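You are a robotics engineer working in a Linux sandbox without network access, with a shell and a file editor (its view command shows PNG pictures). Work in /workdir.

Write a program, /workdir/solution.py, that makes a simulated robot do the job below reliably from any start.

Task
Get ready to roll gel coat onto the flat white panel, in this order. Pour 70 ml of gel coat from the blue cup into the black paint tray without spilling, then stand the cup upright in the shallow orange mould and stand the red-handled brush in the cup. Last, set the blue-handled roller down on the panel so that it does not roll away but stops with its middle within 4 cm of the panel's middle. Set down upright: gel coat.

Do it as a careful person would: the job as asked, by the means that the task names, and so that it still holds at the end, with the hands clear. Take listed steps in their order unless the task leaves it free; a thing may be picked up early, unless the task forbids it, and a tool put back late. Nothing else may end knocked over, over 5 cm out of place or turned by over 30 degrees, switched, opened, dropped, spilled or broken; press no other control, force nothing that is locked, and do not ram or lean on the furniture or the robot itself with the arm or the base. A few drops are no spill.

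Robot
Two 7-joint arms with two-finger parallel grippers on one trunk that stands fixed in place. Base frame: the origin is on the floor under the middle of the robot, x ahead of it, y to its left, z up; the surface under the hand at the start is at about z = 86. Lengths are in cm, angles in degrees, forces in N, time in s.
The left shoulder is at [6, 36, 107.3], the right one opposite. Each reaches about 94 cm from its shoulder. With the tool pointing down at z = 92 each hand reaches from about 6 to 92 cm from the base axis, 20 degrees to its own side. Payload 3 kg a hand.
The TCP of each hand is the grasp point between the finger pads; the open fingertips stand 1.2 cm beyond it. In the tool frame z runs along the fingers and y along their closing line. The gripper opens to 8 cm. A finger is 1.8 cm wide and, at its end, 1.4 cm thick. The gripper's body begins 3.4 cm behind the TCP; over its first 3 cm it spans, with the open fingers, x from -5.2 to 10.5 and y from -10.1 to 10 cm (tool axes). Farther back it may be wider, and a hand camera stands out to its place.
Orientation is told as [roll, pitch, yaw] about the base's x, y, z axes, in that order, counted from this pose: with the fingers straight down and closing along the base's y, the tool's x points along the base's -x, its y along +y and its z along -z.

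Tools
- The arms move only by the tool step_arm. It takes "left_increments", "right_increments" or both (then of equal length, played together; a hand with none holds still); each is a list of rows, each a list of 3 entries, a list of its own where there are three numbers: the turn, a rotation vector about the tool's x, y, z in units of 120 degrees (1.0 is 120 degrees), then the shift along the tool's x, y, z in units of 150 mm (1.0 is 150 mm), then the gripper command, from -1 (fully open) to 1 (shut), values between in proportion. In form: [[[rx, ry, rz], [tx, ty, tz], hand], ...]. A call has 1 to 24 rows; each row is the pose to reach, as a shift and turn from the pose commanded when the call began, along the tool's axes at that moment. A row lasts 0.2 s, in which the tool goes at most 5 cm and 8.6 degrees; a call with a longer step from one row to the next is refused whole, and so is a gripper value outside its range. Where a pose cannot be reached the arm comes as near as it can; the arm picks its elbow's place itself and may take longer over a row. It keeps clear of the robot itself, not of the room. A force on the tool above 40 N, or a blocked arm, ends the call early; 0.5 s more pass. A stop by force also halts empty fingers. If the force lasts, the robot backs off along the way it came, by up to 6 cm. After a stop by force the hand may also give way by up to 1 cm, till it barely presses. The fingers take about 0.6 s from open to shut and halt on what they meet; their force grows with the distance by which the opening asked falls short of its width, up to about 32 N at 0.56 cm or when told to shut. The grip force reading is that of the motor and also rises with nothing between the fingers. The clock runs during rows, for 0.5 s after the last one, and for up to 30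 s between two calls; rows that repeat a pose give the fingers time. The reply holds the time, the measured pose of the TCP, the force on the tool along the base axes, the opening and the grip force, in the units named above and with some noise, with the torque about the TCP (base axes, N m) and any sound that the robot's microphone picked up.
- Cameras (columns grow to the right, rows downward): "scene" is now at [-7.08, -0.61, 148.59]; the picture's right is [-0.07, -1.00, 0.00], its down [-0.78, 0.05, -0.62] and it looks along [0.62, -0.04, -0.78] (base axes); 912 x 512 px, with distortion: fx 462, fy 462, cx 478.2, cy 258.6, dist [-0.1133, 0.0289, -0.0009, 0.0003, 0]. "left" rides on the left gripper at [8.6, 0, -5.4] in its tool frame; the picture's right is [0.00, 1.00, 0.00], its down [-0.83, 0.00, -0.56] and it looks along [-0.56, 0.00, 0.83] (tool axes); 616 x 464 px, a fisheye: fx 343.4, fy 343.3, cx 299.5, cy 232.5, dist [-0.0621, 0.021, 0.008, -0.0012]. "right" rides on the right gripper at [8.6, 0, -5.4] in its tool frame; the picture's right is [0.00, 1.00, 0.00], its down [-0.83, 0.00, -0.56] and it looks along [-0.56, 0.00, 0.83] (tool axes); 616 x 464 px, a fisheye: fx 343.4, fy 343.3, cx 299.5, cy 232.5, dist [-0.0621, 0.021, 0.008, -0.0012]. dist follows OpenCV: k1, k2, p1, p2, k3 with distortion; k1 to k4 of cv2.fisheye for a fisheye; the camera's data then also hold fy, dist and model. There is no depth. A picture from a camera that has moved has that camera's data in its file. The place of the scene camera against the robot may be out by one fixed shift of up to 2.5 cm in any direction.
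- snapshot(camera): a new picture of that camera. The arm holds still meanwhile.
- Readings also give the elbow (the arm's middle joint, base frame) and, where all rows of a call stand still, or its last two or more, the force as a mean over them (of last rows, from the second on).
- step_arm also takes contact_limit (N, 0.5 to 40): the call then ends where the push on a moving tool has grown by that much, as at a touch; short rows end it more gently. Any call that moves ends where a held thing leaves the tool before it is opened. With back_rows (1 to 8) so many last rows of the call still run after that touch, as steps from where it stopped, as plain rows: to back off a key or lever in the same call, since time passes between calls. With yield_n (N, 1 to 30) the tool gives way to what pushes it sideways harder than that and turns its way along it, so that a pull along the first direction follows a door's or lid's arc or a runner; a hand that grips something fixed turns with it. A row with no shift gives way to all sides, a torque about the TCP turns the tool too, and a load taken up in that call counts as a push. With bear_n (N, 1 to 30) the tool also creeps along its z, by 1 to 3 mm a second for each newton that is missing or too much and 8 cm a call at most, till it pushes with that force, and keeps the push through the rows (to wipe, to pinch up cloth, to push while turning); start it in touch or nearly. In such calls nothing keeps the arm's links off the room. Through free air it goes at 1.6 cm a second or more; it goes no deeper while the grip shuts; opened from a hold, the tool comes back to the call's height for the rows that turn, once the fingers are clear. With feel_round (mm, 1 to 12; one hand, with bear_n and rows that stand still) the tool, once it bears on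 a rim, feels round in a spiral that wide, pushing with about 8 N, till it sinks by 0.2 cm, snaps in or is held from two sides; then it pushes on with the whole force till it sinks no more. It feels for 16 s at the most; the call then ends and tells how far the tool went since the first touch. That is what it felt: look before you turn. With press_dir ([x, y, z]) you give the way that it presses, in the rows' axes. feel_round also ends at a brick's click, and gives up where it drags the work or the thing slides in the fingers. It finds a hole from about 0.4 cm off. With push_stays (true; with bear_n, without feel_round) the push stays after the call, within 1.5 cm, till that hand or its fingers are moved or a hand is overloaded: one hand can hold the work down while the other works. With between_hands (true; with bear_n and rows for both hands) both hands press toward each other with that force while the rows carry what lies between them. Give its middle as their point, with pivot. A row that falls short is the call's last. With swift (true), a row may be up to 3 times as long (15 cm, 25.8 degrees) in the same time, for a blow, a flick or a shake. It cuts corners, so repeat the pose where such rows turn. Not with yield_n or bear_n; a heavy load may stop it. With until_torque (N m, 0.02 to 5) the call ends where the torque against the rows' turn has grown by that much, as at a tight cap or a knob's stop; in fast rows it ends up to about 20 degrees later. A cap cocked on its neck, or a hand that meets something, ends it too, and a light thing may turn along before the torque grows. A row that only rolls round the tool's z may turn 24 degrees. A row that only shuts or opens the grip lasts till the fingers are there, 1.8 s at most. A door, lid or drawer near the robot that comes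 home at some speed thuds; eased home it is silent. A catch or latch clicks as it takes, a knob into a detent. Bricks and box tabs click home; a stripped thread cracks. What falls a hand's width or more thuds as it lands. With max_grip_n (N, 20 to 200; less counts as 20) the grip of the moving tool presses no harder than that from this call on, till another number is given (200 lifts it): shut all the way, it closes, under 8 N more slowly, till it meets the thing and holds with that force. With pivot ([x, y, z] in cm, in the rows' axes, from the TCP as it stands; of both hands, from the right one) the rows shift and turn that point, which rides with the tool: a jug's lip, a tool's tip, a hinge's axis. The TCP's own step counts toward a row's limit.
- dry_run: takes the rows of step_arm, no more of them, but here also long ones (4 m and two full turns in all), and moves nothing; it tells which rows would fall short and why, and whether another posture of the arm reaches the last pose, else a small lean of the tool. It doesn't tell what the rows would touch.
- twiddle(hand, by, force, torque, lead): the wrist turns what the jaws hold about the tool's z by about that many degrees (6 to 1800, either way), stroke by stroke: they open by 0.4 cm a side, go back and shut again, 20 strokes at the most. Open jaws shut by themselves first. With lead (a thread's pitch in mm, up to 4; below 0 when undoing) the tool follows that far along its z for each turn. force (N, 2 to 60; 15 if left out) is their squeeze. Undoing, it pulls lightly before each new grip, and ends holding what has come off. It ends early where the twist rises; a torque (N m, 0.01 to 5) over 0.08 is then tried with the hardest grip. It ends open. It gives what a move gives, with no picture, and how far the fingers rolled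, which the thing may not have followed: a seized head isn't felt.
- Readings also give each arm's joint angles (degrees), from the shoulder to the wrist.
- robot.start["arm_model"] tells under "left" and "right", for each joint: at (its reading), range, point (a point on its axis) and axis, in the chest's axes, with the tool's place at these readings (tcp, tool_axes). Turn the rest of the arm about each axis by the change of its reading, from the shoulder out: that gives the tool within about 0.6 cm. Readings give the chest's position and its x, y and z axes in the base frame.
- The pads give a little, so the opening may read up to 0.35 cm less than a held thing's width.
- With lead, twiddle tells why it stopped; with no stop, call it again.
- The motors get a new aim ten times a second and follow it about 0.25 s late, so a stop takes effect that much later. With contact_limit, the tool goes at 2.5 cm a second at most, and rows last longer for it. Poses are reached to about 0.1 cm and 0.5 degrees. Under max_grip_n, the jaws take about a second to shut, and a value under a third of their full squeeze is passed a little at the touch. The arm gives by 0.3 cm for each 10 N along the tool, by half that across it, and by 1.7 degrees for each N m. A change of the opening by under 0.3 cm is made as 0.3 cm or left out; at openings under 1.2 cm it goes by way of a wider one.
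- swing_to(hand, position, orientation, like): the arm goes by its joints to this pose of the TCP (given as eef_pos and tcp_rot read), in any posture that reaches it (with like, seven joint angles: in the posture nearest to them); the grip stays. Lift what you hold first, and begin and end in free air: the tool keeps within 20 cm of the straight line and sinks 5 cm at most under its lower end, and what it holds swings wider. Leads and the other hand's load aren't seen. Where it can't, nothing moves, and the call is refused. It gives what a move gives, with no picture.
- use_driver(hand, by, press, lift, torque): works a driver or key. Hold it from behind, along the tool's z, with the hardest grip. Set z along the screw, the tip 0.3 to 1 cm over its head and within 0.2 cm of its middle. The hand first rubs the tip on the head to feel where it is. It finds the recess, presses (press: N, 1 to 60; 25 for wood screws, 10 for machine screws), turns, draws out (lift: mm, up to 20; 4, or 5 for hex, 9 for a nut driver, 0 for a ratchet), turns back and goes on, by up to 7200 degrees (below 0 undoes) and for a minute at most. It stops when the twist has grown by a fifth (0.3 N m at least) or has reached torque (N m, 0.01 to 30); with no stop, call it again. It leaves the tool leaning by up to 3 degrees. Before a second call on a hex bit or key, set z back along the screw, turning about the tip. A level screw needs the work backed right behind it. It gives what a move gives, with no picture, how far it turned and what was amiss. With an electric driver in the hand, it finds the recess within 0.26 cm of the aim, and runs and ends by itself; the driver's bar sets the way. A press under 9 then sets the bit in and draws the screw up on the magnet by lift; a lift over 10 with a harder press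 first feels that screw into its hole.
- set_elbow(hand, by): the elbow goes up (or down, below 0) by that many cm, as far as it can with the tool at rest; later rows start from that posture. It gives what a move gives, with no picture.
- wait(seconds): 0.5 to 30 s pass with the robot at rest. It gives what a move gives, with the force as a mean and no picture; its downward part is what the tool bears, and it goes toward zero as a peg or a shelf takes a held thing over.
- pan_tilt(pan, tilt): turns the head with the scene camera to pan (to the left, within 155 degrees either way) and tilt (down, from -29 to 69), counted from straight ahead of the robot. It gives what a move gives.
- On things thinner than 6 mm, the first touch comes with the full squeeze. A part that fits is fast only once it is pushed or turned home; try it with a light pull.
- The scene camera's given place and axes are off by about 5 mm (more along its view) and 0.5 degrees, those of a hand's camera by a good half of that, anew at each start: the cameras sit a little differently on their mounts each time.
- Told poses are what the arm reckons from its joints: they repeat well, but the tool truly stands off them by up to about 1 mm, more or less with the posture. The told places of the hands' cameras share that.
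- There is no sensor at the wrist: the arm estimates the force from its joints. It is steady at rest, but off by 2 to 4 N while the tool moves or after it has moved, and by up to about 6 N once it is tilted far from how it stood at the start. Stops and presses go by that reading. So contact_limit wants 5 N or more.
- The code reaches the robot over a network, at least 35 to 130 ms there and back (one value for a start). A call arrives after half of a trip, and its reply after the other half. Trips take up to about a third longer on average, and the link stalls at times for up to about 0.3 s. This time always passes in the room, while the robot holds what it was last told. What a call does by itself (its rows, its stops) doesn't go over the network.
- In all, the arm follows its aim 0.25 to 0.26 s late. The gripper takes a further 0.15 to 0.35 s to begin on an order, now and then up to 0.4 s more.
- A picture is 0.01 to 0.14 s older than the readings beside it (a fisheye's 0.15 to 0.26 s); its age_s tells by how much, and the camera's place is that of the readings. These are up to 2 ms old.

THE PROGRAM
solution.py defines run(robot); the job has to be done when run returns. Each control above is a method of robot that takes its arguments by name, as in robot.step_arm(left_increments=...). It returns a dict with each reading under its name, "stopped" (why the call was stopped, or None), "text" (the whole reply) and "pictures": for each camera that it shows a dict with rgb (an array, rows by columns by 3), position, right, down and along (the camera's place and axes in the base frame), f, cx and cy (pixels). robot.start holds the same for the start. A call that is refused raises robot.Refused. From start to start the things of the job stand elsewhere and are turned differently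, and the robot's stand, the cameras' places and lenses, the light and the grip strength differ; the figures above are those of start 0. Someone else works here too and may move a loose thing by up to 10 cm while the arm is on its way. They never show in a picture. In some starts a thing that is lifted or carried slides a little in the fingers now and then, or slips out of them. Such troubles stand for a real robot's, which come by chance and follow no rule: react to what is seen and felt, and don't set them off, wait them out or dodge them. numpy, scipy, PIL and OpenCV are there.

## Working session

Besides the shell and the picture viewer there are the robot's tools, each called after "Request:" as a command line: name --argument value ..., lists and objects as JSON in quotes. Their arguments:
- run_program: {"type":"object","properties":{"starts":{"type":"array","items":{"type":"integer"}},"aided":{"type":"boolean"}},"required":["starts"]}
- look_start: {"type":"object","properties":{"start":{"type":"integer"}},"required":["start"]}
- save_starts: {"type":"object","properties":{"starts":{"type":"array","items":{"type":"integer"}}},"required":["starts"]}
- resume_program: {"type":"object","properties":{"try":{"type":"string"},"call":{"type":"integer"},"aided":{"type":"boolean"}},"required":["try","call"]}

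Start 0 reads:
clock: 0.0
left_eef_pos: [53.43, 36.11, 119.38]
left_tcp_rot: [0.0, 0.0, 0.0]
left_contact_force: [0.0, 0.0, 0.0]
left_moment: [0.0, 0.0, 0.0]
left_gripper_width: 8.01
left_gripper_force: 0.0
left_joint angles: [0.0, -15.8, -0.1, 117.7, -0.1, 78.1, -0.1]
left_elbow: [5.31, 35.99, 140.0]
right_eef_pos: [58.38, -13.91, 124.05]
right_tcp_rot: [0.0, 0.0, 0.0]
right_contact_force: [0.0, 0.0, 0.0]
right_moment: [0.0, 0.0, 0.0]
right_gripper_width: 8.01
right_gripper_force: 0.0
right_joint angles: [17.9, 1.9, 5.1, 91.3, -0.2, 86.9, 23.0]
right_elbow: [14.6, -32.5, 138.6]
chest position: [0.02, -0.01, 107.31]
chest axes: [[1.0, -0.0002, 0.0], [0.0002, 1.0, 0.0], [0.0, 0.0, 1.0]]
head pan, tilt: [-3.7, 51.5]
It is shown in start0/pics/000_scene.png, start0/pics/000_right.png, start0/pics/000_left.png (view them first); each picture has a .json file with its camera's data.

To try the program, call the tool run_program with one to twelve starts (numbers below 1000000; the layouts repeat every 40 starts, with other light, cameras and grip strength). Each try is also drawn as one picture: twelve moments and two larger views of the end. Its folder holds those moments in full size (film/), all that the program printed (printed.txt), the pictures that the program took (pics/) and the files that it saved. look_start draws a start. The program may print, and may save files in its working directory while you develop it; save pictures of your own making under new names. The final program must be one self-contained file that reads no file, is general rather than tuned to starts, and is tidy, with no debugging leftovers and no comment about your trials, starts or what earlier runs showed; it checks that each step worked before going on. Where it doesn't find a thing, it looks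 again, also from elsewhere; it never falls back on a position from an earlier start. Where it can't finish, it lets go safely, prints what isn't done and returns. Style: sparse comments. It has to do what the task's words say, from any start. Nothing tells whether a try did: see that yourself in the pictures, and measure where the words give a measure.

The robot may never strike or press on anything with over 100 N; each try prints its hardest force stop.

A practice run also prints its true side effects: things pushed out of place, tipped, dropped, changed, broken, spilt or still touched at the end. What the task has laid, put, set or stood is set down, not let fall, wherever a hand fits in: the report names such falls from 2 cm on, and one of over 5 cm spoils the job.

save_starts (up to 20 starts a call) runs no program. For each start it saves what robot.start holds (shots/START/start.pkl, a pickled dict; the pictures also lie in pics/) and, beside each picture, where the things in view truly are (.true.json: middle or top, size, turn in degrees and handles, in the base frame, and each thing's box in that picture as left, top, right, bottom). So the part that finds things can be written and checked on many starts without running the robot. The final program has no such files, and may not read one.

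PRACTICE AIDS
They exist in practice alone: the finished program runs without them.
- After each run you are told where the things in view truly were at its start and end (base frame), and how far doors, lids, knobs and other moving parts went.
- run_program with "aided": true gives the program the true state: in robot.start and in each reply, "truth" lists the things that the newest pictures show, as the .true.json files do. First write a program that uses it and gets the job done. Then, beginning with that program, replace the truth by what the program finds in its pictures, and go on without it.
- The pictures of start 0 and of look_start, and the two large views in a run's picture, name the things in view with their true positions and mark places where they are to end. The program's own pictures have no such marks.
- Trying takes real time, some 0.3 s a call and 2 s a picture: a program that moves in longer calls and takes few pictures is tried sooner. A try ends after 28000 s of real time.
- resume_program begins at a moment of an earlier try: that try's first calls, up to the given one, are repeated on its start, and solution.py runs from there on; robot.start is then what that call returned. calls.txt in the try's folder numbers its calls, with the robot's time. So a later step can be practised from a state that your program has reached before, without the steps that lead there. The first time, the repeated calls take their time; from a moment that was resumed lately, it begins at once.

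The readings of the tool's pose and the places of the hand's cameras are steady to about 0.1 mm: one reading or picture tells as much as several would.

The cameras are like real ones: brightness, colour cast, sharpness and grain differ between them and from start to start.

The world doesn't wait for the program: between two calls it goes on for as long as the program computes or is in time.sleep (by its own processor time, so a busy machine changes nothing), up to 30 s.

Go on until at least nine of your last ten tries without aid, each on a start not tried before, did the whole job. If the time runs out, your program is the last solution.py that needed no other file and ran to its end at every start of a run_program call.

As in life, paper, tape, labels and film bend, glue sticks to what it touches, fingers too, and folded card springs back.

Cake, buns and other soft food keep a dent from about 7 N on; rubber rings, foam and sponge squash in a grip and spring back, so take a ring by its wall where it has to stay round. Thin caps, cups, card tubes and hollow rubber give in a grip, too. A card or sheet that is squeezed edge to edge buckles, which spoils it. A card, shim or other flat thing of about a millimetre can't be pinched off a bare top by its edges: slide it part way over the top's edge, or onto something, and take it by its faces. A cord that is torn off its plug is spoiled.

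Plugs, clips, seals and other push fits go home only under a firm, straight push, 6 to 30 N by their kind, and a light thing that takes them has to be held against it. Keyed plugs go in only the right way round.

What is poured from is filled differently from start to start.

```bash
cd /workdir; ls -laR . | head -50; cat start0/pics/*.json; nproc; free -g; python3 -c "import sys,cv2,scipy,numpy;print(sys.version,cv2.__version__,scipy.__version__,numpy.__version__)"
```

```text
.:
total 16
drwxr-xr-x  4 agent agent 4096 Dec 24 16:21 .
drwxr-xr-x 22 root  root  4096 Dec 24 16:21 ..
drwxr-xr-x  2 agent agent 4096 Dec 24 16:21 pics
drwxr-xr-x  3 agent agent 4096 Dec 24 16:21 start0

./pics:
total 8
drwxr-xr-x 2 agent agent 4096 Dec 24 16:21 .
drwxr-xr-x 4 agent agent 4096 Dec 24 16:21 ..

./start0:
total 12
drwxr-xr-x 3 agent agent 4096 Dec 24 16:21 .
drwxr-xr-x 4 agent agent 4096 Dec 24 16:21 ..
drwxr-xr-x 2 agent agent 4096 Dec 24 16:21 pics

./start0/pics:
total 1548
drwxr-xr-x 2 agent agent   4096 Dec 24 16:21 .
drwxr-xr-x 3 agent agent   4096 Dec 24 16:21 ..
-rw-r--r-- 1 agent agent    269 Jan  1  1970 000_left.json
-rw-r--r-- 1 agent agent 420349 Jan  1  1970 000_left.png
-rw-r--r-- 1 agent agent    265 Jan  1  1970 000_right.json
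-rw-r--r-- 1 agent agent 473584 Jan  1  1970 000_right.png
-rw-r--r-- 1 agent agent    275 Jan  1  1970 000_scene.json
-rw-r--r-- 1 agent agent 663835 Jan  1  1970 000_scene.png
{"position": [44.77, 36.09, 124.74], "right": [-0.0004, 1.0, 0.0008], "down": [0.8271, -0.0001, 0.5621], "along": [0.5621, 0.0009, -0.8271], "f": 343.4, "cx": 299.5, "cy": 232.5, "fy": 343.3, "dist": [-0.0621, 0.021, 0.008, -0.0012], "model": "fisheye", "age_s": 0.191}{"position": [49.75, -13.94, 129.43], "right": [0.0, 1.0, 0.0005], "down": [0.8274, -0.0003, 0.5617], "along": [0.5617, 0.0003, -0.8274], "f": 343.4, "cx": 299.5, "cy": 232.5, "fy": 343.3, "dist": [-0.0621, 0.021, 0.008, -0.0012], "model": "fisheye", "age_s": 0.23}{"position": [-7.08, -0.61, 148.59], "right": [-0.065, -0.9979, 0.0], "down": [-0.7804, 0.0508, -0.6232], "along": [0.6218, -0.0405, -0.7821], "f": 462.0, "cx": 478.2, "cy": 258.6, "fy": 462.0, "dist": [-0.1133, 0.0289, -0.0009, 0.0003, 0], "model": "radial", "age_s": 0.033}2
               total        used        free      shared  buff/cache   available
Mem:               3           0           3           0           0           3
Swap:              0           0           0
3.13.15 (main, Aug  5 2026, 12:25:43) [GCC 15.3.0] 4.12.0 1.16.1 2.3.5
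```

View /workdir/start0/pics/000_scene.png

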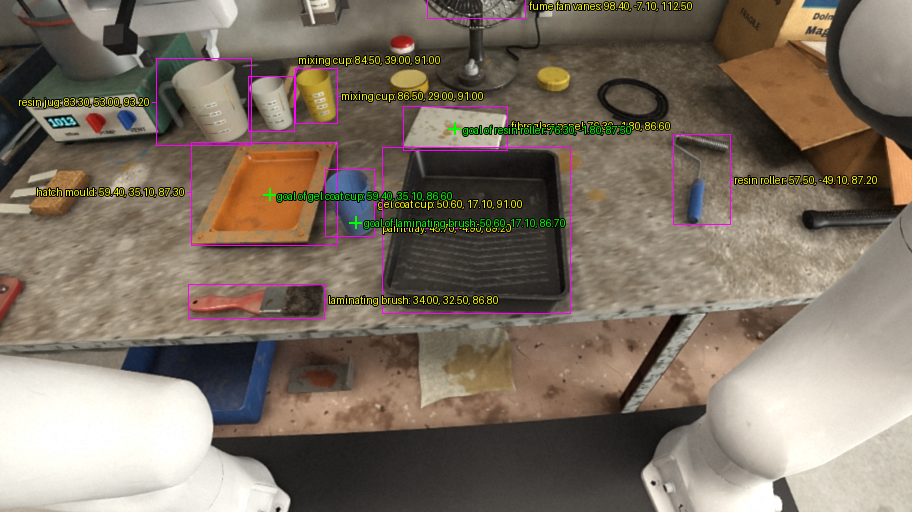

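View /workdir/start0/pics/000_right.png

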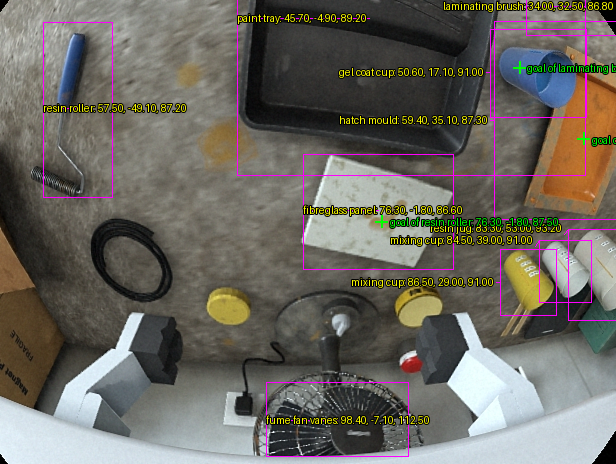

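View /workdir/start0/pics/000_left.png

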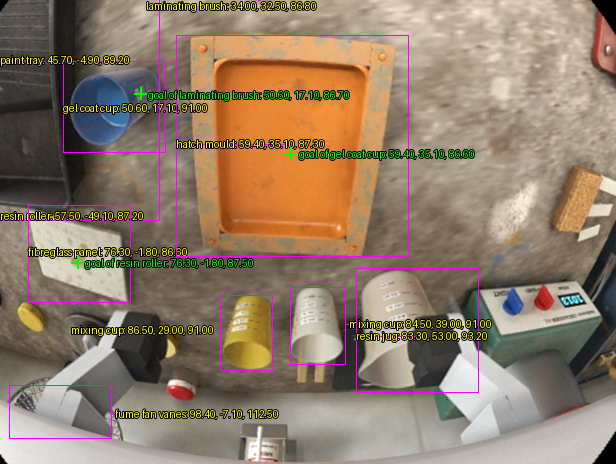

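Request:
save_starts --starts '[0,1,2,3,4,5,6,7,8,9,10,11,12,13,14,15,16,17,18,19]'

```text
shots/0: start.pkl, pics/000_scene.true.json, pics/000_right.true.json, pics/000_left.true.json
shots/1: start.pkl, pics/000_scene.true.json, pics/000_right.true.json, pics/000_left.true.json
shots/2: start.pkl, pics/000_scene.true.json, pics/000_right.true.json, pics/000_left.true.json
shots/3: start.pkl, pics/000_scene.true.json, pics/000_right.true.json, pics/000_left.true.json
shots/4: start.pkl, pics/000_scene.true.json, pics/000_right.true.json, pics/000_left.true.json
shots/5: start.pkl, pics/000_scene.true.json, pics/000_right.true.json, pics/000_left.true.json
shots/6: start.pkl, pics/000_scene.true.json, pics/000_right.true.json, pics/000_left.true.json
shots/7: start.pkl, pics/000_scene.true.json, pics/000_right.true.json, pics/000_left.true.json
shots/8: start.pkl, pics/000_scene.true.json, pics/000_right.true.json, pics/000_left.true.json
shots/9: start.pkl, pics/000_scene.true.json, pics/000_right.true.json, pics/000_left.true.json
shots/10: start.pkl, pics/000_scene.true.json, pics/000_right.true.json, pics/000_left.true.json
shots/11: start.pkl, pics/000_scene.true.json, pics/000_right.true.json, pics/000_left.true.json
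shots/12: start.pkl, pics/000_scene.true.json, pics/000_right.true.json, pics/000_left.true.json
shots/13: start.pkl, pics/000_scene.true.json, pics/000_right.true.json, pics/000_left.true.json
shots/14: start.pkl, pics/000_scene.true.json, pics/000_right.true.json, pics/000_left.true.json
shots/15: start.pkl, pics/000_scene.true.json, pics/000_right.true.json, pics/000_left.true.json
shots/16: start.pkl, pics/000_scene.true.json, pics/000_right.true.json, pics/000_left.true.json
shots/17: start.pkl, pics/000_scene.true.json, pics/000_right.true.json, pics/000_left.true.json
shots/18: start.pkl, pics/000_scene.true.json, pics/000_right.true.json, pics/000_left.true.json
shots/19: start.pkl, pics/000_scene.true.json, pics/000_right.true.json, pics/000_left.true.json
```

```bash
cd /workdir; ls -R shots/0; cat shots/0/pics/000_scene.true.json; echo; python3 -c "
import pickle
d=pickle.load(open('shots/0/start.pkl','rb'))
for k,v in d.items():
    if k=='pictures':
        for c,p in v.items(): print(c,{a:(b if a!='rgb' else b.shape) for a,b in p.items()})
    else: print(k,repr(v))
"
```

```text
shots/0:
pics
start.pkl

shots/0/pics:
000_left.json
000_left.png
000_left.true.json
000_right.json
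000_right.png
000_right.true.json
000_scene.json
000_scene.png
000_scene.true.json
{"time_s": 0.0, "things": [{"name": "gel coat cup", "centre": [50.6, 17.1, 91.0], "size": [7.4, 7.2, 10.0], "yaw": 160.0, "tilt": 0, "foot_top_z": [86.0, 96.0], "box": [325, 169, 374, 236]}, {"name": "paint tray", "centre": [45.7, -4.9, 89.2], "size": [34.0, 28.0, 6.5], "yaw": 173.0, "tilt": 0, "foot_top_z": [86.0, 92.5], "box": [382, 147, 570, 313]}, {"name": "mould", "top": [59.4, 35.1, 86.6], "size": [20.6, 14.6], "yaw": 177.0}, {"name": "laminating brush", "centre": [34.0, 32.5, 86.8], "size": [22.0, 5.1, 1.7], "yaw": -91.0, "tilt": 0, "foot_top_z": [86.0, 87.7], "handles": [[34.2, 38.9, 86.8]], "box": [188, 284, 324, 318]}, {"name": "resin roller", "centre": [57.5, -49.1, 87.2], "size": [25.5, 11.6, 2.4], "yaw": -26.0, "tilt": 0, "foot_top_z": [86.0, 88.5], "box": [673, 134, 730, 224]}, {"name": "fibreglass panel", "centre": [76.3, -1.8, 86.6], "size": [15.0, 20.0, 1.2], "yaw": 165.0, "tilt": 0, "foot_top_z": [86.0, 87.2], "box": [403, 106, 507, 150]}, {"name": "hatch mould", "centre": [59.4, 35.1, 87.3], "size": [27.6, 21.6, 2.6], "yaw": 177.0, "tilt": 0, "foot_top_z": [86.0, 88.6], "box": [191, 142, 337, 245]}, {"name": "fume fan vanes", "centre": [98.4, -7.1, 112.5], "moves": "turns", "axis": [0.97, -0.26, 0.0], "pivot": [101.0, -7.8, 112.5], "now": 0.0, "shut_open": [0.0, 180.0], "box": [427, -33, 525, 18]}, {"name": "mixing cup", "centre": [84.5, 39.0, 91.0], "size": [7.4, 7.2, 10.0], "yaw": -90.0, "tilt": 0, "foot_top_z": [86.0, 96.0], "box": [248, 76, 294, 131]}, {"name": "resin jug", "centre": [83.3, 53.0, 93.2], "size": [17.3, 12.0, 14.5], "yaw": 100.0, "tilt": 0, "foot_top_z": [86.0, 100.5], "handles": [[81.9, 60.9, 94.0]], "box": [156, 58, 251, 145]}, {"name": "mixing cup",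 "centre": [86.5, 29.0, 91.0], "size": [7.4, 7.2, 10.0], "yaw": -90.0, "tilt": 0, "foot_top_z": [86.0, 96.0], "box": [295, 68, 337, 123]}]}
stopped None
text 'clock: 0.0\nleft_eef_pos: [53.43, 36.11, 119.38]\nleft_tcp_rot: [0.0, 0.0, 0.0]\nleft_contact_force: [0.0, 0.0, 0.0]\nleft_moment: [0.0, 0.0, 0.0]\nleft_gripper_width: 8.01\nleft_gripper_force: 0.0\nleft_joint angles: [0.0, -15.8, -0.1, 117.7, -0.1, 78.1, -0.1]\nleft_elbow: [5.31, 35.99, 140.0]\nright_eef_pos: [58.38, -13.91, 124.05]\nright_tcp_rot: [0.0, 0.0, 0.0]\nright_contact_force: [0.0, 0.0, 0.0]\nright_moment: [0.0, 0.0, 0.0]\nright_gripper_width: 8.01\nright_gripper_force: 0.0\nright_joint angles: [17.9, 1.9, 5.1, 91.3, -0.2, 86.9, 23.0]\nright_elbow: [14.6, -32.5, 138.6]\nchest position: [0.02, -0.01, 107.31]\nchest axes: [[1.0, -0.0002, 0.0], [0.0002, 1.0, 0.0], [0.0, 0.0, 1.0]]\nhead pan, tilt: [-3.7, 51.5]'
clock 0.0
left_eef_pos [53.43, 36.11, 119.38]
left_tcp_rot [0.0, 0.0, 0.0]
left_contact_force [0.0, 0.0, 0.0]
left_moment [0.0, 0.0, 0.0]
left_gripper_width 8.01
left_gripper_force 0.0
left_joint angles [0.0, -15.8, -0.1, 117.7, -0.1, 78.1, -0.1]
left_elbow [5.31, 35.99, 140.0]
right_eef_pos [58.38, -13.91, 124.05]
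right_tcp_rot [0.0, 0.0, 0.0]
right_contact_force [0.0, 0.0, 0.0]
right_moment [0.0, 0.0, 0.0]
right_gripper_width 8.01
right_gripper_force 0.0
right_joint angles [17.9, 1.9, 5.1, 91.3, -0.2, 86.9, 23.0]
right_elbow [14.6, -32.5, 138.6]
chest position [0.02, -0.01, 107.31]
chest axes [[1.0, -0.0002, 0.0], [0.0002, 1.0, 0.0], [0.0, 0.0, 1.0]]
head pan, tilt [-3.7, 51.5]
scene {'position': array([ -7.08,  -0.61, 148.59]), 'right': array([-0.065 , -0.9979,  0.    ]), 'down': array([-0.7804,  0.0508, -0.6232]), 'along': array([ 0.6218, -0.0405, -0.7821]), 'f': 462.0, 'cx': 478.2, 'cy': 258.6, 'fy': 462.0, 'dist': array([-0.1133,  0.0289, -0.0009,  0.0003,  0.    ]), 'model': 'radial', 'age_s': 0.033, 'rgb': (512, 912, 3)}
right {'position': array([ 49.75, -13.94, 129.43]), 'right': array([0.e+00, 1.e+00, 5.e-04]), 'down': array([ 8.274e-01, -3.000e-04,  5.617e-01]), 'along': array([ 5.617e-01,  3.000e-04, -8.274e-01]), 'f': 343.4, 'cx': 299.5, 'cy': 232.5, 'fy': 343.3, 'dist': array([-0.0621,  0.021 ,  0.008 , -0.0012]), 'model': 'fisheye', 'age_s': 0.23, 'rgb': (464, 616, 3)}
left {'position': array([ 44.77,  36.09, 124.74]), 'right': array([-4.e-04,  1.e+00,  8.e-04]), 'down': array([ 8.271e-01, -1.000e-04,  5.621e-01]), 'along': array([ 0.5621,  0.0009, -0.8271]), 'f': 343.4, 'cx': 299.5, 'cy': 232.5, 'fy': 343.3, 'dist': array([-0.0621,  0.021 ,  0.008 , -0.0012]), 'model': 'fisheye', 'age_s': 0.191, 'rgb': (464, 616, 3)}
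arm_model {'left': {'at': [0.0, -15.79, -0.14, 117.74, -0.06, 78.05, -0.11], 'range': [[-164.0, 164.0], [-99.0, 99.0], [-164.0, 164.0], [6.0, 174.0], [-164.0, 164.0], [-33.0, 179.0], [-209.0, 119.0]], 'point': [[6.0, 36.0, 0.0], [6.0, 36.0, 0.0], [-2.6, 36.0, 30.41], [5.34, 36.02, 32.65], [44.62, 36.11, 32.77], [44.62, 36.11, 32.77], [53.42, 36.13, 22.07]], 'axis': [[0.0, 0.0, -1.0], [0.0, 1.0, 0.0], [0.2721, 0.0, -0.9623], [-0.0022, 1.0, -0.0006], [-0.9783, -0.0021, 0.2071], [-0.002, 1.0, 0.0003], [0.0001, -0.0003, 1.0]], 'slides': [False, False, False, False, False, False, False], 'tcp': [53.41, 36.13, 12.07], 'tool_axes': [[-1.0, -0.0001, 0.0001], [-0.0001, 1.0, 0.0003], [-0.0001, 0.0003, -1.0]]}, 'right': {'at': [17.9, 1.87, 5.08, 91.3, -0.15, 86.87, 23.01], 'range': [[-164.0, 164.0], [-99.0, 99.0], [-164.0, 164.0], [6.0, 174.0], [-164.0, 164.0], [-33.0, 179.0], [-209.0, 119.0]], 'point': [[6.0, -36.0, 0.0], [6.0, -36.0, 0.0], [6.98, -35.68, 31.58], [14.57, -32.46, 31.32], [50.3, -17.34, 37.43], [50.3, -17.34, 37.43], [58.39, -13.9, 26.73]], 'axis': [[0.0, 0.0, 1.0], [-0.3073, 0.9516, 0.0], [0.031, 0.01, 0.9995], [-0.3903, 0.9207, 0.0029], [0.9192, 0.3899, -0.0552], [-0.3905, 0.9206, 0.0003], [-0.0007, 0.0, -1.0]], 'slides': [False, False, False, False, False, False, False], 'tcp': [58.39, -13.9, 16.73], 'tool_axes': [[-1.0, 0.0005, 0.0007], [0.0005, 1.0, 0.0], [-0.0007, 0.0, -1.0]]}}
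```

```bash
cd /workdir; mkdir -p dev; cat > dev/sheet.py <<'E'
import sys,cv2,numpy as np
def sheet(files,cols,out,scale=1.0,labels=None):
    ims=[cv2.imread(f) if isinstance(f,str) else f for f in files]
    ims=[cv2.resize(i,None,fx=scale,fy=scale,interpolation=cv2.INTER_AREA if scale<1 else cv2.INTER_CUBIC) for i in ims]
    h=max(i.shape[0] for i in ims);w=max(i.shape[1] for i in ims)
    rows=(len(ims)+cols-1)//cols
    S=np.zeros((rows*h,cols*w,3),np.uint8)
    for k,i in enumerate(ims):
        i=i.copy()
        if labels: cv2.putText(i,str(labels[k]),(5,20),0,0.6,(0,255,0),2)
        S[k//cols*h:k//cols*h+i.shape[0],k%cols*w:k%cols*w+i.shape[1]]=i
    cv2.imwrite(out,S)
E
python3 -c "
import sys; sys.path.insert(0,'dev')
from sheet import *
for j in range(4):
    r=range(j*6,min(20,j*6+6))
    sheet([f'shots/{i}/pics/000_scene.png' for i in r],2,f'dev/s{j}.png',1.0,list(r))
"
python3 -c "
import json,pickle
for i in range(20):
    d=pickle.load(open(f'shots/{i}/start.pkl','rb'))
    T={}
    for c in ['scene','left','right']:
        for t in json.load(open(f'shots/{i}/pics/000_{c}.true.json'))['things']: T.setdefault(t['name'],t)
    print(i,d['left_eef_pos'],d['right_eef_pos'],d['head pan, tilt'],d['pictures']['scene']['position'],d['chest position'])
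    for n in ['gel coat cup','paint tray','hatch mould','mould','laminating brush','resin roller','fibreglass panel']:
        t=T.get(n); 
        if t: print('    ',n,t.get('centre',t.get('top')),t['size'],t['yaw'],t.get('foot_top_z'),t.get('handles',''))
        else: print('    ',n,'MISSING')
    print('    others',[ (n,t.get('centre')) for n,t in T.items() if n not in ['gel coat cup','paint tray','hatch mould','mould','laminating brush','resin roller','fibreglass panel']])
"
```

```text
0 [53.43, 36.11, 119.38] [58.38, -13.91, 124.05] [-3.7, 51.5] [ -7.08  -0.61 148.59] [0.02, -0.01, 107.31]
     gel coat cup [50.6, 17.1, 91.0] [7.4, 7.2, 10.0] 160.0 [86.0, 96.0] 
     paint tray [45.7, -4.9, 89.2] [34.0, 28.0, 6.5] 173.0 [86.0, 92.5] 
     hatch mould [59.4, 35.1, 87.3] [27.6, 21.6, 2.6] 177.0 [86.0, 88.6] 
     mould [59.4, 35.1, 86.6] [20.6, 14.6] 177.0 None 
     laminating brush [34.0, 32.5, 86.8] [22.0, 5.1, 1.7] -91.0 [86.0, 87.7] [[34.2, 38.9, 86.8]]
     resin roller [57.5, -49.1, 87.2] [25.5, 11.6, 2.4] -26.0 [86.0, 88.5] 
     fibreglass panel [76.3, -1.8, 86.6] [15.0, 20.0, 1.2] 165.0 [86.0, 87.2] 
    others [('fume fan vanes', [98.4, -7.1, 112.5]), ('mixing cup', [84.5, 39.0, 91.0]), ('resin jug', [83.3, 53.0, 93.2])]
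1 [44.72, 26.28, 122.54] [59.95, -14.74, 117.61] [-7.0, 57.8] [ -8.03  -1.02 147.6 ] [-0.01, 0.0, 107.3]
     gel coat cup [35.0, 15.0, 91.0] [7.4, 7.2, 10.0] -90.0 [86.0, 96.0] 
     paint tray [40.0, -10.0, 89.2] [34.0, 28.0, 6.5] -90.0 [86.0, 92.5] 
     hatch mould [55.8, 29.8, 87.3] [27.6, 21.6, 2.6] 80.0 [86.0, 88.6] 
     mould [55.8, 29.8, 86.6] [20.6, 14.6] 80.0 None 
     laminating brush [26.7, 29.6, 86.8] [22.0, 5.1, 1.7] -159.0 [86.0, 87.7] [[32.7, 31.9, 86.8]]
     resin roller [37.0, -42.9, 87.2] [25.5, 11.6, 2.4] 72.0 [86.0, 88.5] 
     fibreglass panel [65.6, -7.0, 86.6] [15.0, 20.0, 1.2] -177.0 [86.0, 87.2] 
    others [('fume fan vanes', [88.5, -2.1, 112.5]), ('roller drum', [41.2, -31.4, 87.2]), ('fume fan speed dial', [85.7, -1.3, 90.7]), ('wax sponge', [85.0, -21.5, 87.3]), ('fume fan', [92.5, -3.1, 105.9]), ('black cable', [75.5, -39.9, 86.4])]
2 [56.38, 32.83, 123.87] [52.42, -14.33, 124.66] [1.7, 44.0] [ -6.14   0.32 149.86] [-0.0, -0.01, 107.3]
     gel coat cup [32.7, 20.8, 91.0] [7.4, 7.2, 10.0] 79.0 [86.0, 96.0] 
     paint tray [43.1, -5.5, 89.2] [34.0, 28.0, 6.5] -1.0 [86.0, 92.5] 
     hatch mould [64.5, 27.4, 87.3] [27.6, 21.6, 2.6] 177.0 [86.0, 88.6] 
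     mould [64.5, 27.4, 86.6] [20.6, 14.6] 177.0 None 
     laminating brush [38.2, 36.1, 86.8] [22.0, 5.1, 1.7] -133.0 [86.0, 87.7] [[42.6, 40.8, 86.8]]
     resin roller [53.1, -49.8, 87.2] [25.5, 11.6, 2.4] -106.0 [86.0, 88.5] 
     fibreglass panel [75.1, -14.8, 86.6] [15.0, 20.0, 1.2] 168.0 [86.0, 87.2] 
    others [('mixing cup', [84.5, 39.0, 91.0])]
3 [54.43, 16.43, 118.86] [50.95, -29.33, 122.01] [-11.3, 50.3] [ -7.08  -1.85 148.78] [0.0, 0.03, 107.3]
     gel coat cup [45.0, 5.0, 91.0] [7.4, 7.2, 10.0] -90.0 [86.0, 96.0] 
     paint tray [44.1, -18.1, 89.2] [34.0, 28.0, 6.5] -178.0 [86.0, 92.5] 
     hatch mould [65.2, 18.2, 87.3] [27.6, 21.6, 2.6] -105.0 [86.0, 88.6] 
     mould [65.2, 18.2, 86.6] [20.6, 14.6] -105.0 None 
     laminating brush [39.6, 19.7, 86.8] [22.0, 5.1, 1.7] -44.0 [86.0, 87.7] [[35.0, 24.2, 86.8]]
     resin roller [44.5, -58.9, 87.2] [25.5, 11.6, 2.4] 172.0 [86.0, 88.5] 
     fibreglass panel [75.0, -23.5, 86.6] [15.0, 20.0, 1.2] 67.0 [86.0, 87.2] 
    others [('mixing cup', [86.5, 24.0, 91.0])]
4 [55.05, 17.91, 118.8] [62.65, -25.03, 118.08] [-19.1, 56.2] [ -8.2   -2.85 147.84] [-0.01, -0.0, 107.28]
     gel coat cup [45.1, 21.6, 91.0] [7.4, 7.2, 10.0] -91.0 [86.0, 96.0] 
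     paint tray [37.2, -28.9, 89.2] [34.0, 28.0, 6.5] -179.0 [86.0, 92.5] 
     hatch mould [61.5, 25.0, 87.3] [27.6, 21.6, 2.6] -90.0 [86.0, 88.6] 
     mould [61.5, 25.0, 86.6] [20.6, 14.6] -90.0 None 
     laminating brush [30.7, 12.7, 86.8] [22.0, 5.1, 1.7] -47.0 [86.0, 87.7] [[26.3, 17.4, 86.8]]
     resin roller [43.9, -56.5, 87.2] [25.5, 11.6, 2.4] -167.0 [86.0, 88.5] 
     fibreglass panel [72.7, -13.6, 86.6] [15.0, 20.0, 1.2] 6.0 [86.0, 87.2] 
    others [('fume fan vanes', [93.5, -12.1, 112.5]), ('mixing cup', [81.5, 24.0, 91.0]), ('fume fan speed dial', [90.7, -11.3, 90.7]), ('wax sponge', [90.0, -31.5, 87.3]), ('fume fan', [97.5, -13.1, 105.9]), ('black cable', [80.5, -49.9, 86.4])]
5 [55.23, 19.92, 119.39] [60.12, -30.59, 118.0] [-6.8, 44.3] [ -6.25  -1.21 149.81] [-0.01, 0.0, 107.28]
     gel coat cup [48.4, 16.0, 91.0] [7.4, 7.2, 10.0] -62.0 [86.0, 96.0] 
     paint tray [50.0, -15.0, 89.2] [34.0, 28.0, 6.5] -90.0 [86.0, 92.5] 
     hatch mould [58.2, 40.3, 87.3] [27.6, 21.6, 2.6] 176.0 [86.0, 88.6] 
     mould [58.2, 40.3, 86.6] [20.6, 14.6] 176.0 None 
     laminating brush [39.0, 20.0, 86.8] [22.0, 5.1, 1.7] -90.0 [86.0, 87.7] [[39.0, 26.4, 86.8]]
     resin roller [52.1, -53.2, 87.2] [25.5, 11.6, 2.4] 27.0 [86.0, 88.5] 
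     fibreglass panel [78.5, -23.8, 86.6] [15.0, 20.0, 1.2] 1.0 [86.0, 87.2] 
    others [('roller drum', [63.3, -48.1, 87.2]), ('black cable', [85.5, -44.9, 86.4]), ('mixing cup', [86.5, 29.0, 91.0]), ('left carton flap', [69.1, -70.0, 99.0])]
6 [65.61, 12.13, 118.32] [56.96, -35.68, 118.67] [-18.2, 44.6] [ -6.71  -3.18 149.76] [-0.0, 0.01, 107.31]
     gel coat cup [42.2, 3.6, 91.0] [7.4, 7.2, 10.0] 86.0 [86.0, 96.0] 
     paint tray [36.8, -19.9, 89.2] [34.0, 28.0, 6.5] 173.0 [86.0, 92.5] 
     hatch mould [53.9, 25.3, 87.3] [27.6, 21.6, 2.6] -2.0 [86.0, 88.6] 
     mould [53.9, 25.3, 86.6] [20.6, 14.6] -2.0 None 
     laminating brush [31.1, 17.8, 86.8] [22.0, 5.1, 1.7] -88.0 [86.0, 87.7] [[30.9, 24.2, 86.8]]
     resin roller [33.9, -47.9, 87.2] [25.5, 11.6, 2.4] -18.0 [86.0, 88.5] 
     fibreglass panel [66.5, -23.6, 86.6] [15.0, 20.0, 1.2] -170.0 [86.0, 87.2] 
    others [('mixing cup', [81.5, 24.0, 91.0]), ('fume fan vanes', [93.5, -12.1, 112.5]), ('roller drum', [45.4, -52.2, 87.2]), ('catalyst pump', [102.4, 25.0, 113.1]), ('wax tin', [90.5, 4.0, 87.5]), ('black cable', [80.5, -49.9, 86.4]), ('fume fan speed dial', [90.7, -11.3, 90.7]), ('left carton flap', [64.1, -75.0, 99.0])]
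7 [57.64, 38.3, 124.65] [50.59, -16.77, 122.49] [-9.6, 46.2] [ -6.54  -1.67 149.47] [0.01, -0.01, 107.3]
     gel coat cup [59.0, 17.4, 91.0] [7.4, 7.2, 10.0] 105.0 [86.0, 96.0] 
     paint tray [57.6, -12.2, 89.2] [34.0, 28.0, 6.5] 2.0 [86.0, 92.5] 
     hatch mould [69.2, 46.9, 87.3] [27.6, 21.6, 2.6] -89.0 [86.0, 88.6] 
     mould [69.2, 46.9, 86.6] [20.6, 14.6] -89.0 None 
     laminating brush [46.8, 38.7, 86.8] [22.0, 5.1, 1.7] -58.0 [86.0, 87.7] [[43.4, 44.1, 86.8]]
     resin roller [46.0, -42.1, 87.2] [25.5, 11.6, 2.4] -92.0 [86.0, 88.5] 
     fibreglass panel [87.0, -19.9, 86.6] [15.0, 20.0, 1.2] -178.0 [86.0, 87.2] 
    others []
8 [58.0, 27.51, 123.48] [62.51, -20.96, 118.66] [-4.2, 57.0] [ -7.87  -0.63 147.72] [0.0, -0.01, 107.31]
     gel coat cup [38.1, 15.9, 91.0] [7.4, 7.2, 10.0] 77.0 [86.0, 96.0] 
     paint tray [41.6, -8.5, 89.2] [34.0, 28.0, 6.5] 96.0 [86.0, 92.5] 
     hatch mould [56.5, 35.0, 87.3] [27.6, 21.6, 2.6] -90.0 [86.0, 88.6] 
     mould [56.5, 35.0, 86.6] [20.6, 14.6] -90.0 None 
     laminating brush [27.1, 32.8, 86.8] [22.0, 5.1, 1.7] 142.0 [86.0, 87.7] [[32.2, 28.9, 86.8]]
     resin roller [36.7, -39.7, 87.2] [25.5, 11.6, 2.4] -24.0 [86.0, 88.5] 
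     fibreglass panel [67.4, -14.6, 86.6] [15.0, 20.0, 1.2] 176.0 [86.0, 87.2] 
    others [('fume fan vanes', [88.5, -2.1, 112.5]), ('mixing cup', [76.5, 34.0, 91.0]), ('wax sponge', [85.0, -21.5, 87.3]), ('black cable', [75.5, -39.9, 86.4]), ('fume fan', [92.5, -3.1, 105.9]), ('fume fan speed dial', [85.7, -1.3, 90.7]), ('catalyst pump', [97.4, 35.0, 113.1]), ('roller drum', [47.7, -45.1, 87.2])]
9 [61.4, 32.87, 118.12] [55.07, -27.35, 118.66] [-9.1, 51.3] [ -7.15  -1.47 148.61] [0.0, 0.01, 107.3]
     gel coat cup [45.8, 9.4, 91.0] [7.4, 7.2, 10.0] -5.0 [86.0, 96.0] 
     paint tray [31.7, -14.9, 89.2] [34.0, 28.0, 6.5] 7.0 [86.0, 92.5] 
     hatch mould [56.5, 30.0, 87.3] [27.6, 21.6, 2.6] -90.0 [86.0, 88.6] 
     mould [56.5, 30.0, 86.6] [20.6, 14.6] -90.0 None 
     laminating brush [38.4, 32.5, 86.8] [22.0, 5.1, 1.7] 104.0 [86.0, 87.7] [[40.0, 26.3, 86.8]]
     resin roller [46.3, -47.7, 87.2] [25.5, 11.6, 2.4] 21.0 [86.0, 88.5] 
     fibreglass panel [61.1, -18.3, 86.6] [15.0, 20.0, 1.2] 172.0 [86.0, 87.2] 
    others [('mixing cup', [74.5, 39.0, 91.0]), ('resin jug', [73.3, 53.0, 93.2]), ('roller drum', [57.9, -43.7, 87.2]), ('catalyst pump', [97.4, 30.0, 113.1]), ('resin scale tare button', [82.4, 46.5, 87.9]), ('fume fan vanes', [88.4, -7.1, 112.5]), ('pump collar', [101.3, 30.0, 105.5]), ('black cable', [75.5, -44.9, 86.4])]
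10 [48.25, 18.56, 120.73] [54.08, -30.86, 126.9] [-6.3, 42.1] [ -6.    -1.14 150.2 ] [-0.01, 0.0, 107.3]
     gel coat cup [53.0, 4.2, 91.0] [7.4, 7.2, 10.0] -65.0 [86.0, 96.0] 
     paint tray [50.0, -20.0, 89.2] [34.0, 28.0, 6.5] -90.0 [86.0, 92.5] 
     hatch mould [66.5, 25.0, 87.3] [27.6, 21.6, 2.6] -90.0 [86.0, 88.6] 
     mould [66.5, 25.0, 86.6] [20.6, 14.6] -90.0 None 
     laminating brush [41.8, 27.8, 86.8] [22.0, 5.1, 1.7] 174.0 [86.0, 87.7] [[48.2, 27.1, 86.8]]
     resin roller [38.0, -54.3, 87.2] [25.5, 11.6, 2.4] 79.0 [86.0, 88.5] 
     fibreglass panel [76.7, -28.0, 86.6] [15.0, 20.0, 1.2] 7.0 [86.0, 87.2] 
    others [('roller drum', [40.9, -42.4, 87.2])]
11 [60.99, 30.31, 118.54] [57.61, -28.6, 118.0] [-0.5, 55.6] [-7.6400e+00 -8.0000e-02  1.4793e+02] [0.0, -0.01, 107.29]
     gel coat cup [53.0, 9.0, 91.0] [7.4, 7.2, 10.0] 69.0 [86.0, 96.0] 
     paint tray [43.7, -15.2, 89.2] [34.0, 28.0, 6.5] 7.0 [86.0, 92.5] 
     hatch mould [66.5, 30.0, 87.3] [27.6, 21.6, 2.6] -90.0 [86.0, 88.6] 
     mould [66.5, 30.0, 86.6] [20.6, 14.6] -90.0 None 
     laminating brush [40.6, 31.4, 86.8] [22.0, 5.1, 1.7] 134.0 [86.0, 87.7] [[45.1, 26.8, 86.8]]
     resin roller [39.7, -47.7, 87.2] [25.5, 11.6, 2.4] 43.0 [86.0, 88.5] 
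     fibreglass panel [78.3, -25.6, 86.6] [15.0, 20.0, 1.2] 177.0 [86.0, 87.2] 
    others [('roller drum', [49.1, -39.7, 87.2]), ('mixing cup', [84.5, 39.0, 91.0]), ('resin jug', [83.3, 53.0, 93.2])]
12 [55.18, 28.32, 125.35] [55.17, -11.56, 121.66] [-3.5, 40.7] [ -5.8   -0.65 150.47] [-0.0, 0.0, 107.29]
     gel coat cup [60.6, 19.2, 91.0] [7.4, 7.2, 10.0] -59.0 [86.0, 96.0] 
     paint tray [41.9, -12.7, 89.2] [34.0, 28.0, 6.5] -179.0 [86.0, 92.5] 
     hatch mould [57.5, 41.1, 87.3] [27.6, 21.6, 2.6] -89.0 [86.0, 88.6] 
     mould [57.5, 41.1, 86.6] [20.6, 14.6] -89.0 None 
     laminating brush [36.8, 31.8, 86.8] [22.0, 5.1, 1.7] 98.0 [86.0, 87.7] [[37.7, 25.4, 86.8]]
     resin roller [63.3, -41.3, 87.2] [25.5, 11.6, 2.4] -93.0 [86.0, 88.5] 
     fibreglass panel [73.6, -4.9, 86.6] [15.0, 20.0, 1.2] 2.0 [86.0, 87.2] 
    others [('fume fan vanes', [93.5, -2.1, 112.5]), ('mixing cup', [81.5, 34.0, 91.0])]
13 [47.27, 31.78, 117.71] [52.37, -17.16, 126.1] [5.0, 45.1] [ -6.3    0.88 149.67] [-0.0, 0.0, 107.31]
     gel coat cup [29.3, 15.0, 91.0] [7.4, 7.2, 10.0] 95.0 [86.0, 96.0] 
     paint tray [36.6, -9.4, 89.2] [34.0, 28.0, 6.5] 176.0 [86.0, 92.5] 
     hatch mould [61.5, 35.0, 87.3] [27.6, 21.6, 2.6] -90.0 [86.0, 88.6] 
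     mould [61.5, 35.0, 86.6] [20.6, 14.6] -90.0 None 
     laminating brush [37.9, 38.1, 86.8] [22.0, 5.1, 1.7] -120.0 [86.0, 87.7] [[41.2, 43.6, 86.8]]
     resin roller [40.3, -36.3, 87.2] [25.5, 11.6, 2.4] -175.0 [86.0, 88.5] 
     fibreglass panel [70.7, -10.4, 86.6] [15.0, 20.0, 1.2] 85.0 [86.0, 87.2] 
    others [('mixing cup', [81.5, 34.0, 91.0])]
14 [46.19, 32.08, 117.78] [61.42, -18.56, 120.86] [9.3, 47.4] [ -6.66   1.6  149.27] [0.01, 0.0, 107.28]
     gel coat cup [58.9, 23.6, 91.0] [7.4, 7.2, 10.0] -115.0 [86.0, 96.0] 
     paint tray [55.2, -7.0, 89.2] [34.0, 28.0, 6.5] 91.0 [86.0, 92.5] 
     hatch mould [76.5, 35.0, 87.3] [27.6, 21.6, 2.6] -90.0 [86.0, 88.6] 
     mould [76.5, 35.0, 86.6] [20.6, 14.6] -90.0 None 
     laminating brush [50.7, 47.5, 86.8] [22.0, 5.1, 1.7] -152.0 [86.0, 87.7] [[56.4, 50.6, 86.8]]
     resin roller [48.0, -37.7, 87.3] [25.5, 11.6, 2.4] -159.0 [79.8, 94.8] 
     fibreglass panel [83.9, -4.3, 86.6] [15.0, 20.0, 1.2] 161.0 [86.0, 87.2] 
    others []
15 [47.42, 10.06, 127.38] [60.43, -29.83, 127.98] [-11.3, 48.5] [ -6.87  -1.91 149.07] [-0.01, 0.01, 107.29]
     gel coat cup [60.7, 4.2, 91.0] [7.4, 7.2, 10.0] -177.0 [86.0, 96.0] 
     paint tray [43.2, -18.9, 89.2] [34.0, 28.0, 6.5] -13.0 [86.0, 92.5] 
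     hatch mould [53.7, 25.9, 87.3] [27.6, 21.6, 2.6] 80.0 [86.0, 88.6] 
     mould [53.7, 25.9, 86.6] [20.6, 14.6] 80.0 None 
     laminating brush [35.1, 21.1, 86.8] [22.0, 5.1, 1.7] 87.0 [86.0, 87.7] [[34.8, 14.7, 86.8]]
     resin roller [61.1, -56.1, 87.2] [25.5, 11.6, 2.4] 69.0 [86.0, 88.5] 
     fibreglass panel [73.2, -30.4, 86.6] [15.0, 20.0, 1.2] 0.0 [86.0, 87.2] 
    others [('fume fan vanes', [93.4, -12.1, 112.5]), ('roller drum', [65.9, -44.8, 87.2])]
16 [53.47, 32.6, 120.56] [52.74, -14.18, 125.93] [-0.3, 42.3] [-5.9500e+00 -6.0000e-02  1.5017e+02] [-0.02, -0.01, 107.31]
     gel coat cup [53.3, 20.2, 91.0] [7.4, 7.2, 10.0] -92.0 [86.0, 96.0] 
     paint tray [55.0, -5.0, 89.2] [34.0, 28.0, 6.5] -90.0 [86.0, 92.5] 
     hatch mould [71.5, 40.0, 87.3] [27.6, 21.6, 2.6] -90.0 [86.0, 88.6] 
     mould [71.5, 40.0, 86.6] [20.6, 14.6] -90.0 None 
     laminating brush [40.1, 49.5, 86.8] [22.0, 5.1, 1.7] 113.0 [86.0, 87.7] [[42.6, 43.6, 86.8]]
     resin roller [51.5, -38.2, 87.2] [25.5, 11.6, 2.4] 83.0 [86.0, 88.5] 
     fibreglass panel [82.0, -8.0, 86.6] [15.0, 20.0, 1.2] 0.0 [86.0, 87.2] 
    others [('roller drum', [53.6, -26.1, 87.2])]
17 [62.28, 14.5, 125.54] [57.43, -28.1, 128.13] [-15.4, 43.1] [ -6.41  -2.76 150.02] [-0.01, 0.01, 107.31]
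     gel coat cup [69.6, 1.3, 91.0] [7.4, 7.2, 10.0] -146.0 [86.0, 96.0] 
     paint tray [43.8, -17.0, 89.2] [34.0, 28.0, 6.5] 2.0 [86.0, 92.5] 
     hatch mould [57.5, 32.7, 87.3] [27.6, 21.6, 2.6] -74.0 [86.0, 88.6] 
     mould [57.5, 32.7, 86.6] [20.6, 14.6] -74.0 None 
     laminating brush [33.7, 12.9, 86.8] [22.0, 5.1, 1.7] 99.0 [86.0, 87.7] [[34.7, 6.5, 86.8]]
     resin roller [43.9, -56.3, 87.2] [25.5, 11.6, 2.4] -47.0 [86.0, 88.5] 
     fibreglass panel [75.9, -21.4, 86.6] [15.0, 20.0, 1.2] -14.0 [86.0, 87.2] 
    others [('mixing cup', [86.5, 24.0, 91.0])]
18 [55.33, 42.84, 126.18] [48.06, -6.68, 123.07] [8.9, 43.3] [ -6.19   1.61 149.98] [0.01, 0.01, 107.29]
     gel coat cup [58.2, 27.1, 91.0] [7.4, 7.2, 10.0] 92.0 [86.0, 96.0] 
     paint tray [59.1, 2.3, 89.2] [34.0, 28.0, 6.5] 178.0 [86.0, 92.5] 
     hatch mould [68.8, 47.0, 87.3] [27.6, 21.6, 2.6] 174.0 [86.0, 88.6] 
     mould [68.8, 47.0, 86.6] [20.6, 14.6] 174.0 None 
     laminating brush [45.3, 45.5, 86.8] [22.0, 5.1, 1.7] -83.0 [86.0, 87.7] [[44.5, 51.9, 86.8]]
     resin roller [48.5, -39.0, 87.2] [25.5, 11.6, 2.4] 5.0 [86.0, 88.5] 
     fibreglass panel [86.7, -7.0, 86.6] [15.0, 20.0, 1.2] -9.0 [86.0, 87.2] 
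    others []
19 [55.92, 18.55, 118.04] [56.87, -28.63, 125.52] [-3.5, 47.6] [ -6.59  -0.59 149.22] [0.01, -0.01, 107.31]
     gel coat cup [43.1, 8.4, 91.0] [7.4, 7.2, 10.0] -42.0 [86.0, 96.0] 
     paint tray [38.9, -17.6, 89.2] [34.0, 28.0, 6.5] 173.0 [86.0, 92.5] 
     hatch mould [62.0, 17.6, 87.3] [27.6, 21.6, 2.6] 85.0 [86.0, 88.6] 
     mould [62.0, 17.6, 86.6] [20.6, 14.6] 85.0 None 
     laminating brush [32.9, 27.0, 86.8] [22.0, 5.1, 1.7] -82.0 [86.0, 87.7] [[32.1, 33.4, 86.8]]
     resin roller [39.0, -51.8, 87.2] [25.5, 11.6, 2.4] 81.0 [86.0, 88.5] 
     fibreglass panel [69.2, -23.2, 86.6] [15.0, 20.0, 1.2] -179.0 [86.0, 87.2] 
    others [('mixing cup', [81.5, 24.0, 91.0]), ('fume fan vanes', [93.4, -12.1, 112.5]), ('roller drum', [41.3, -39.7, 87.2]), ('resin jug', [78.3, 48.0, 93.2])]
```

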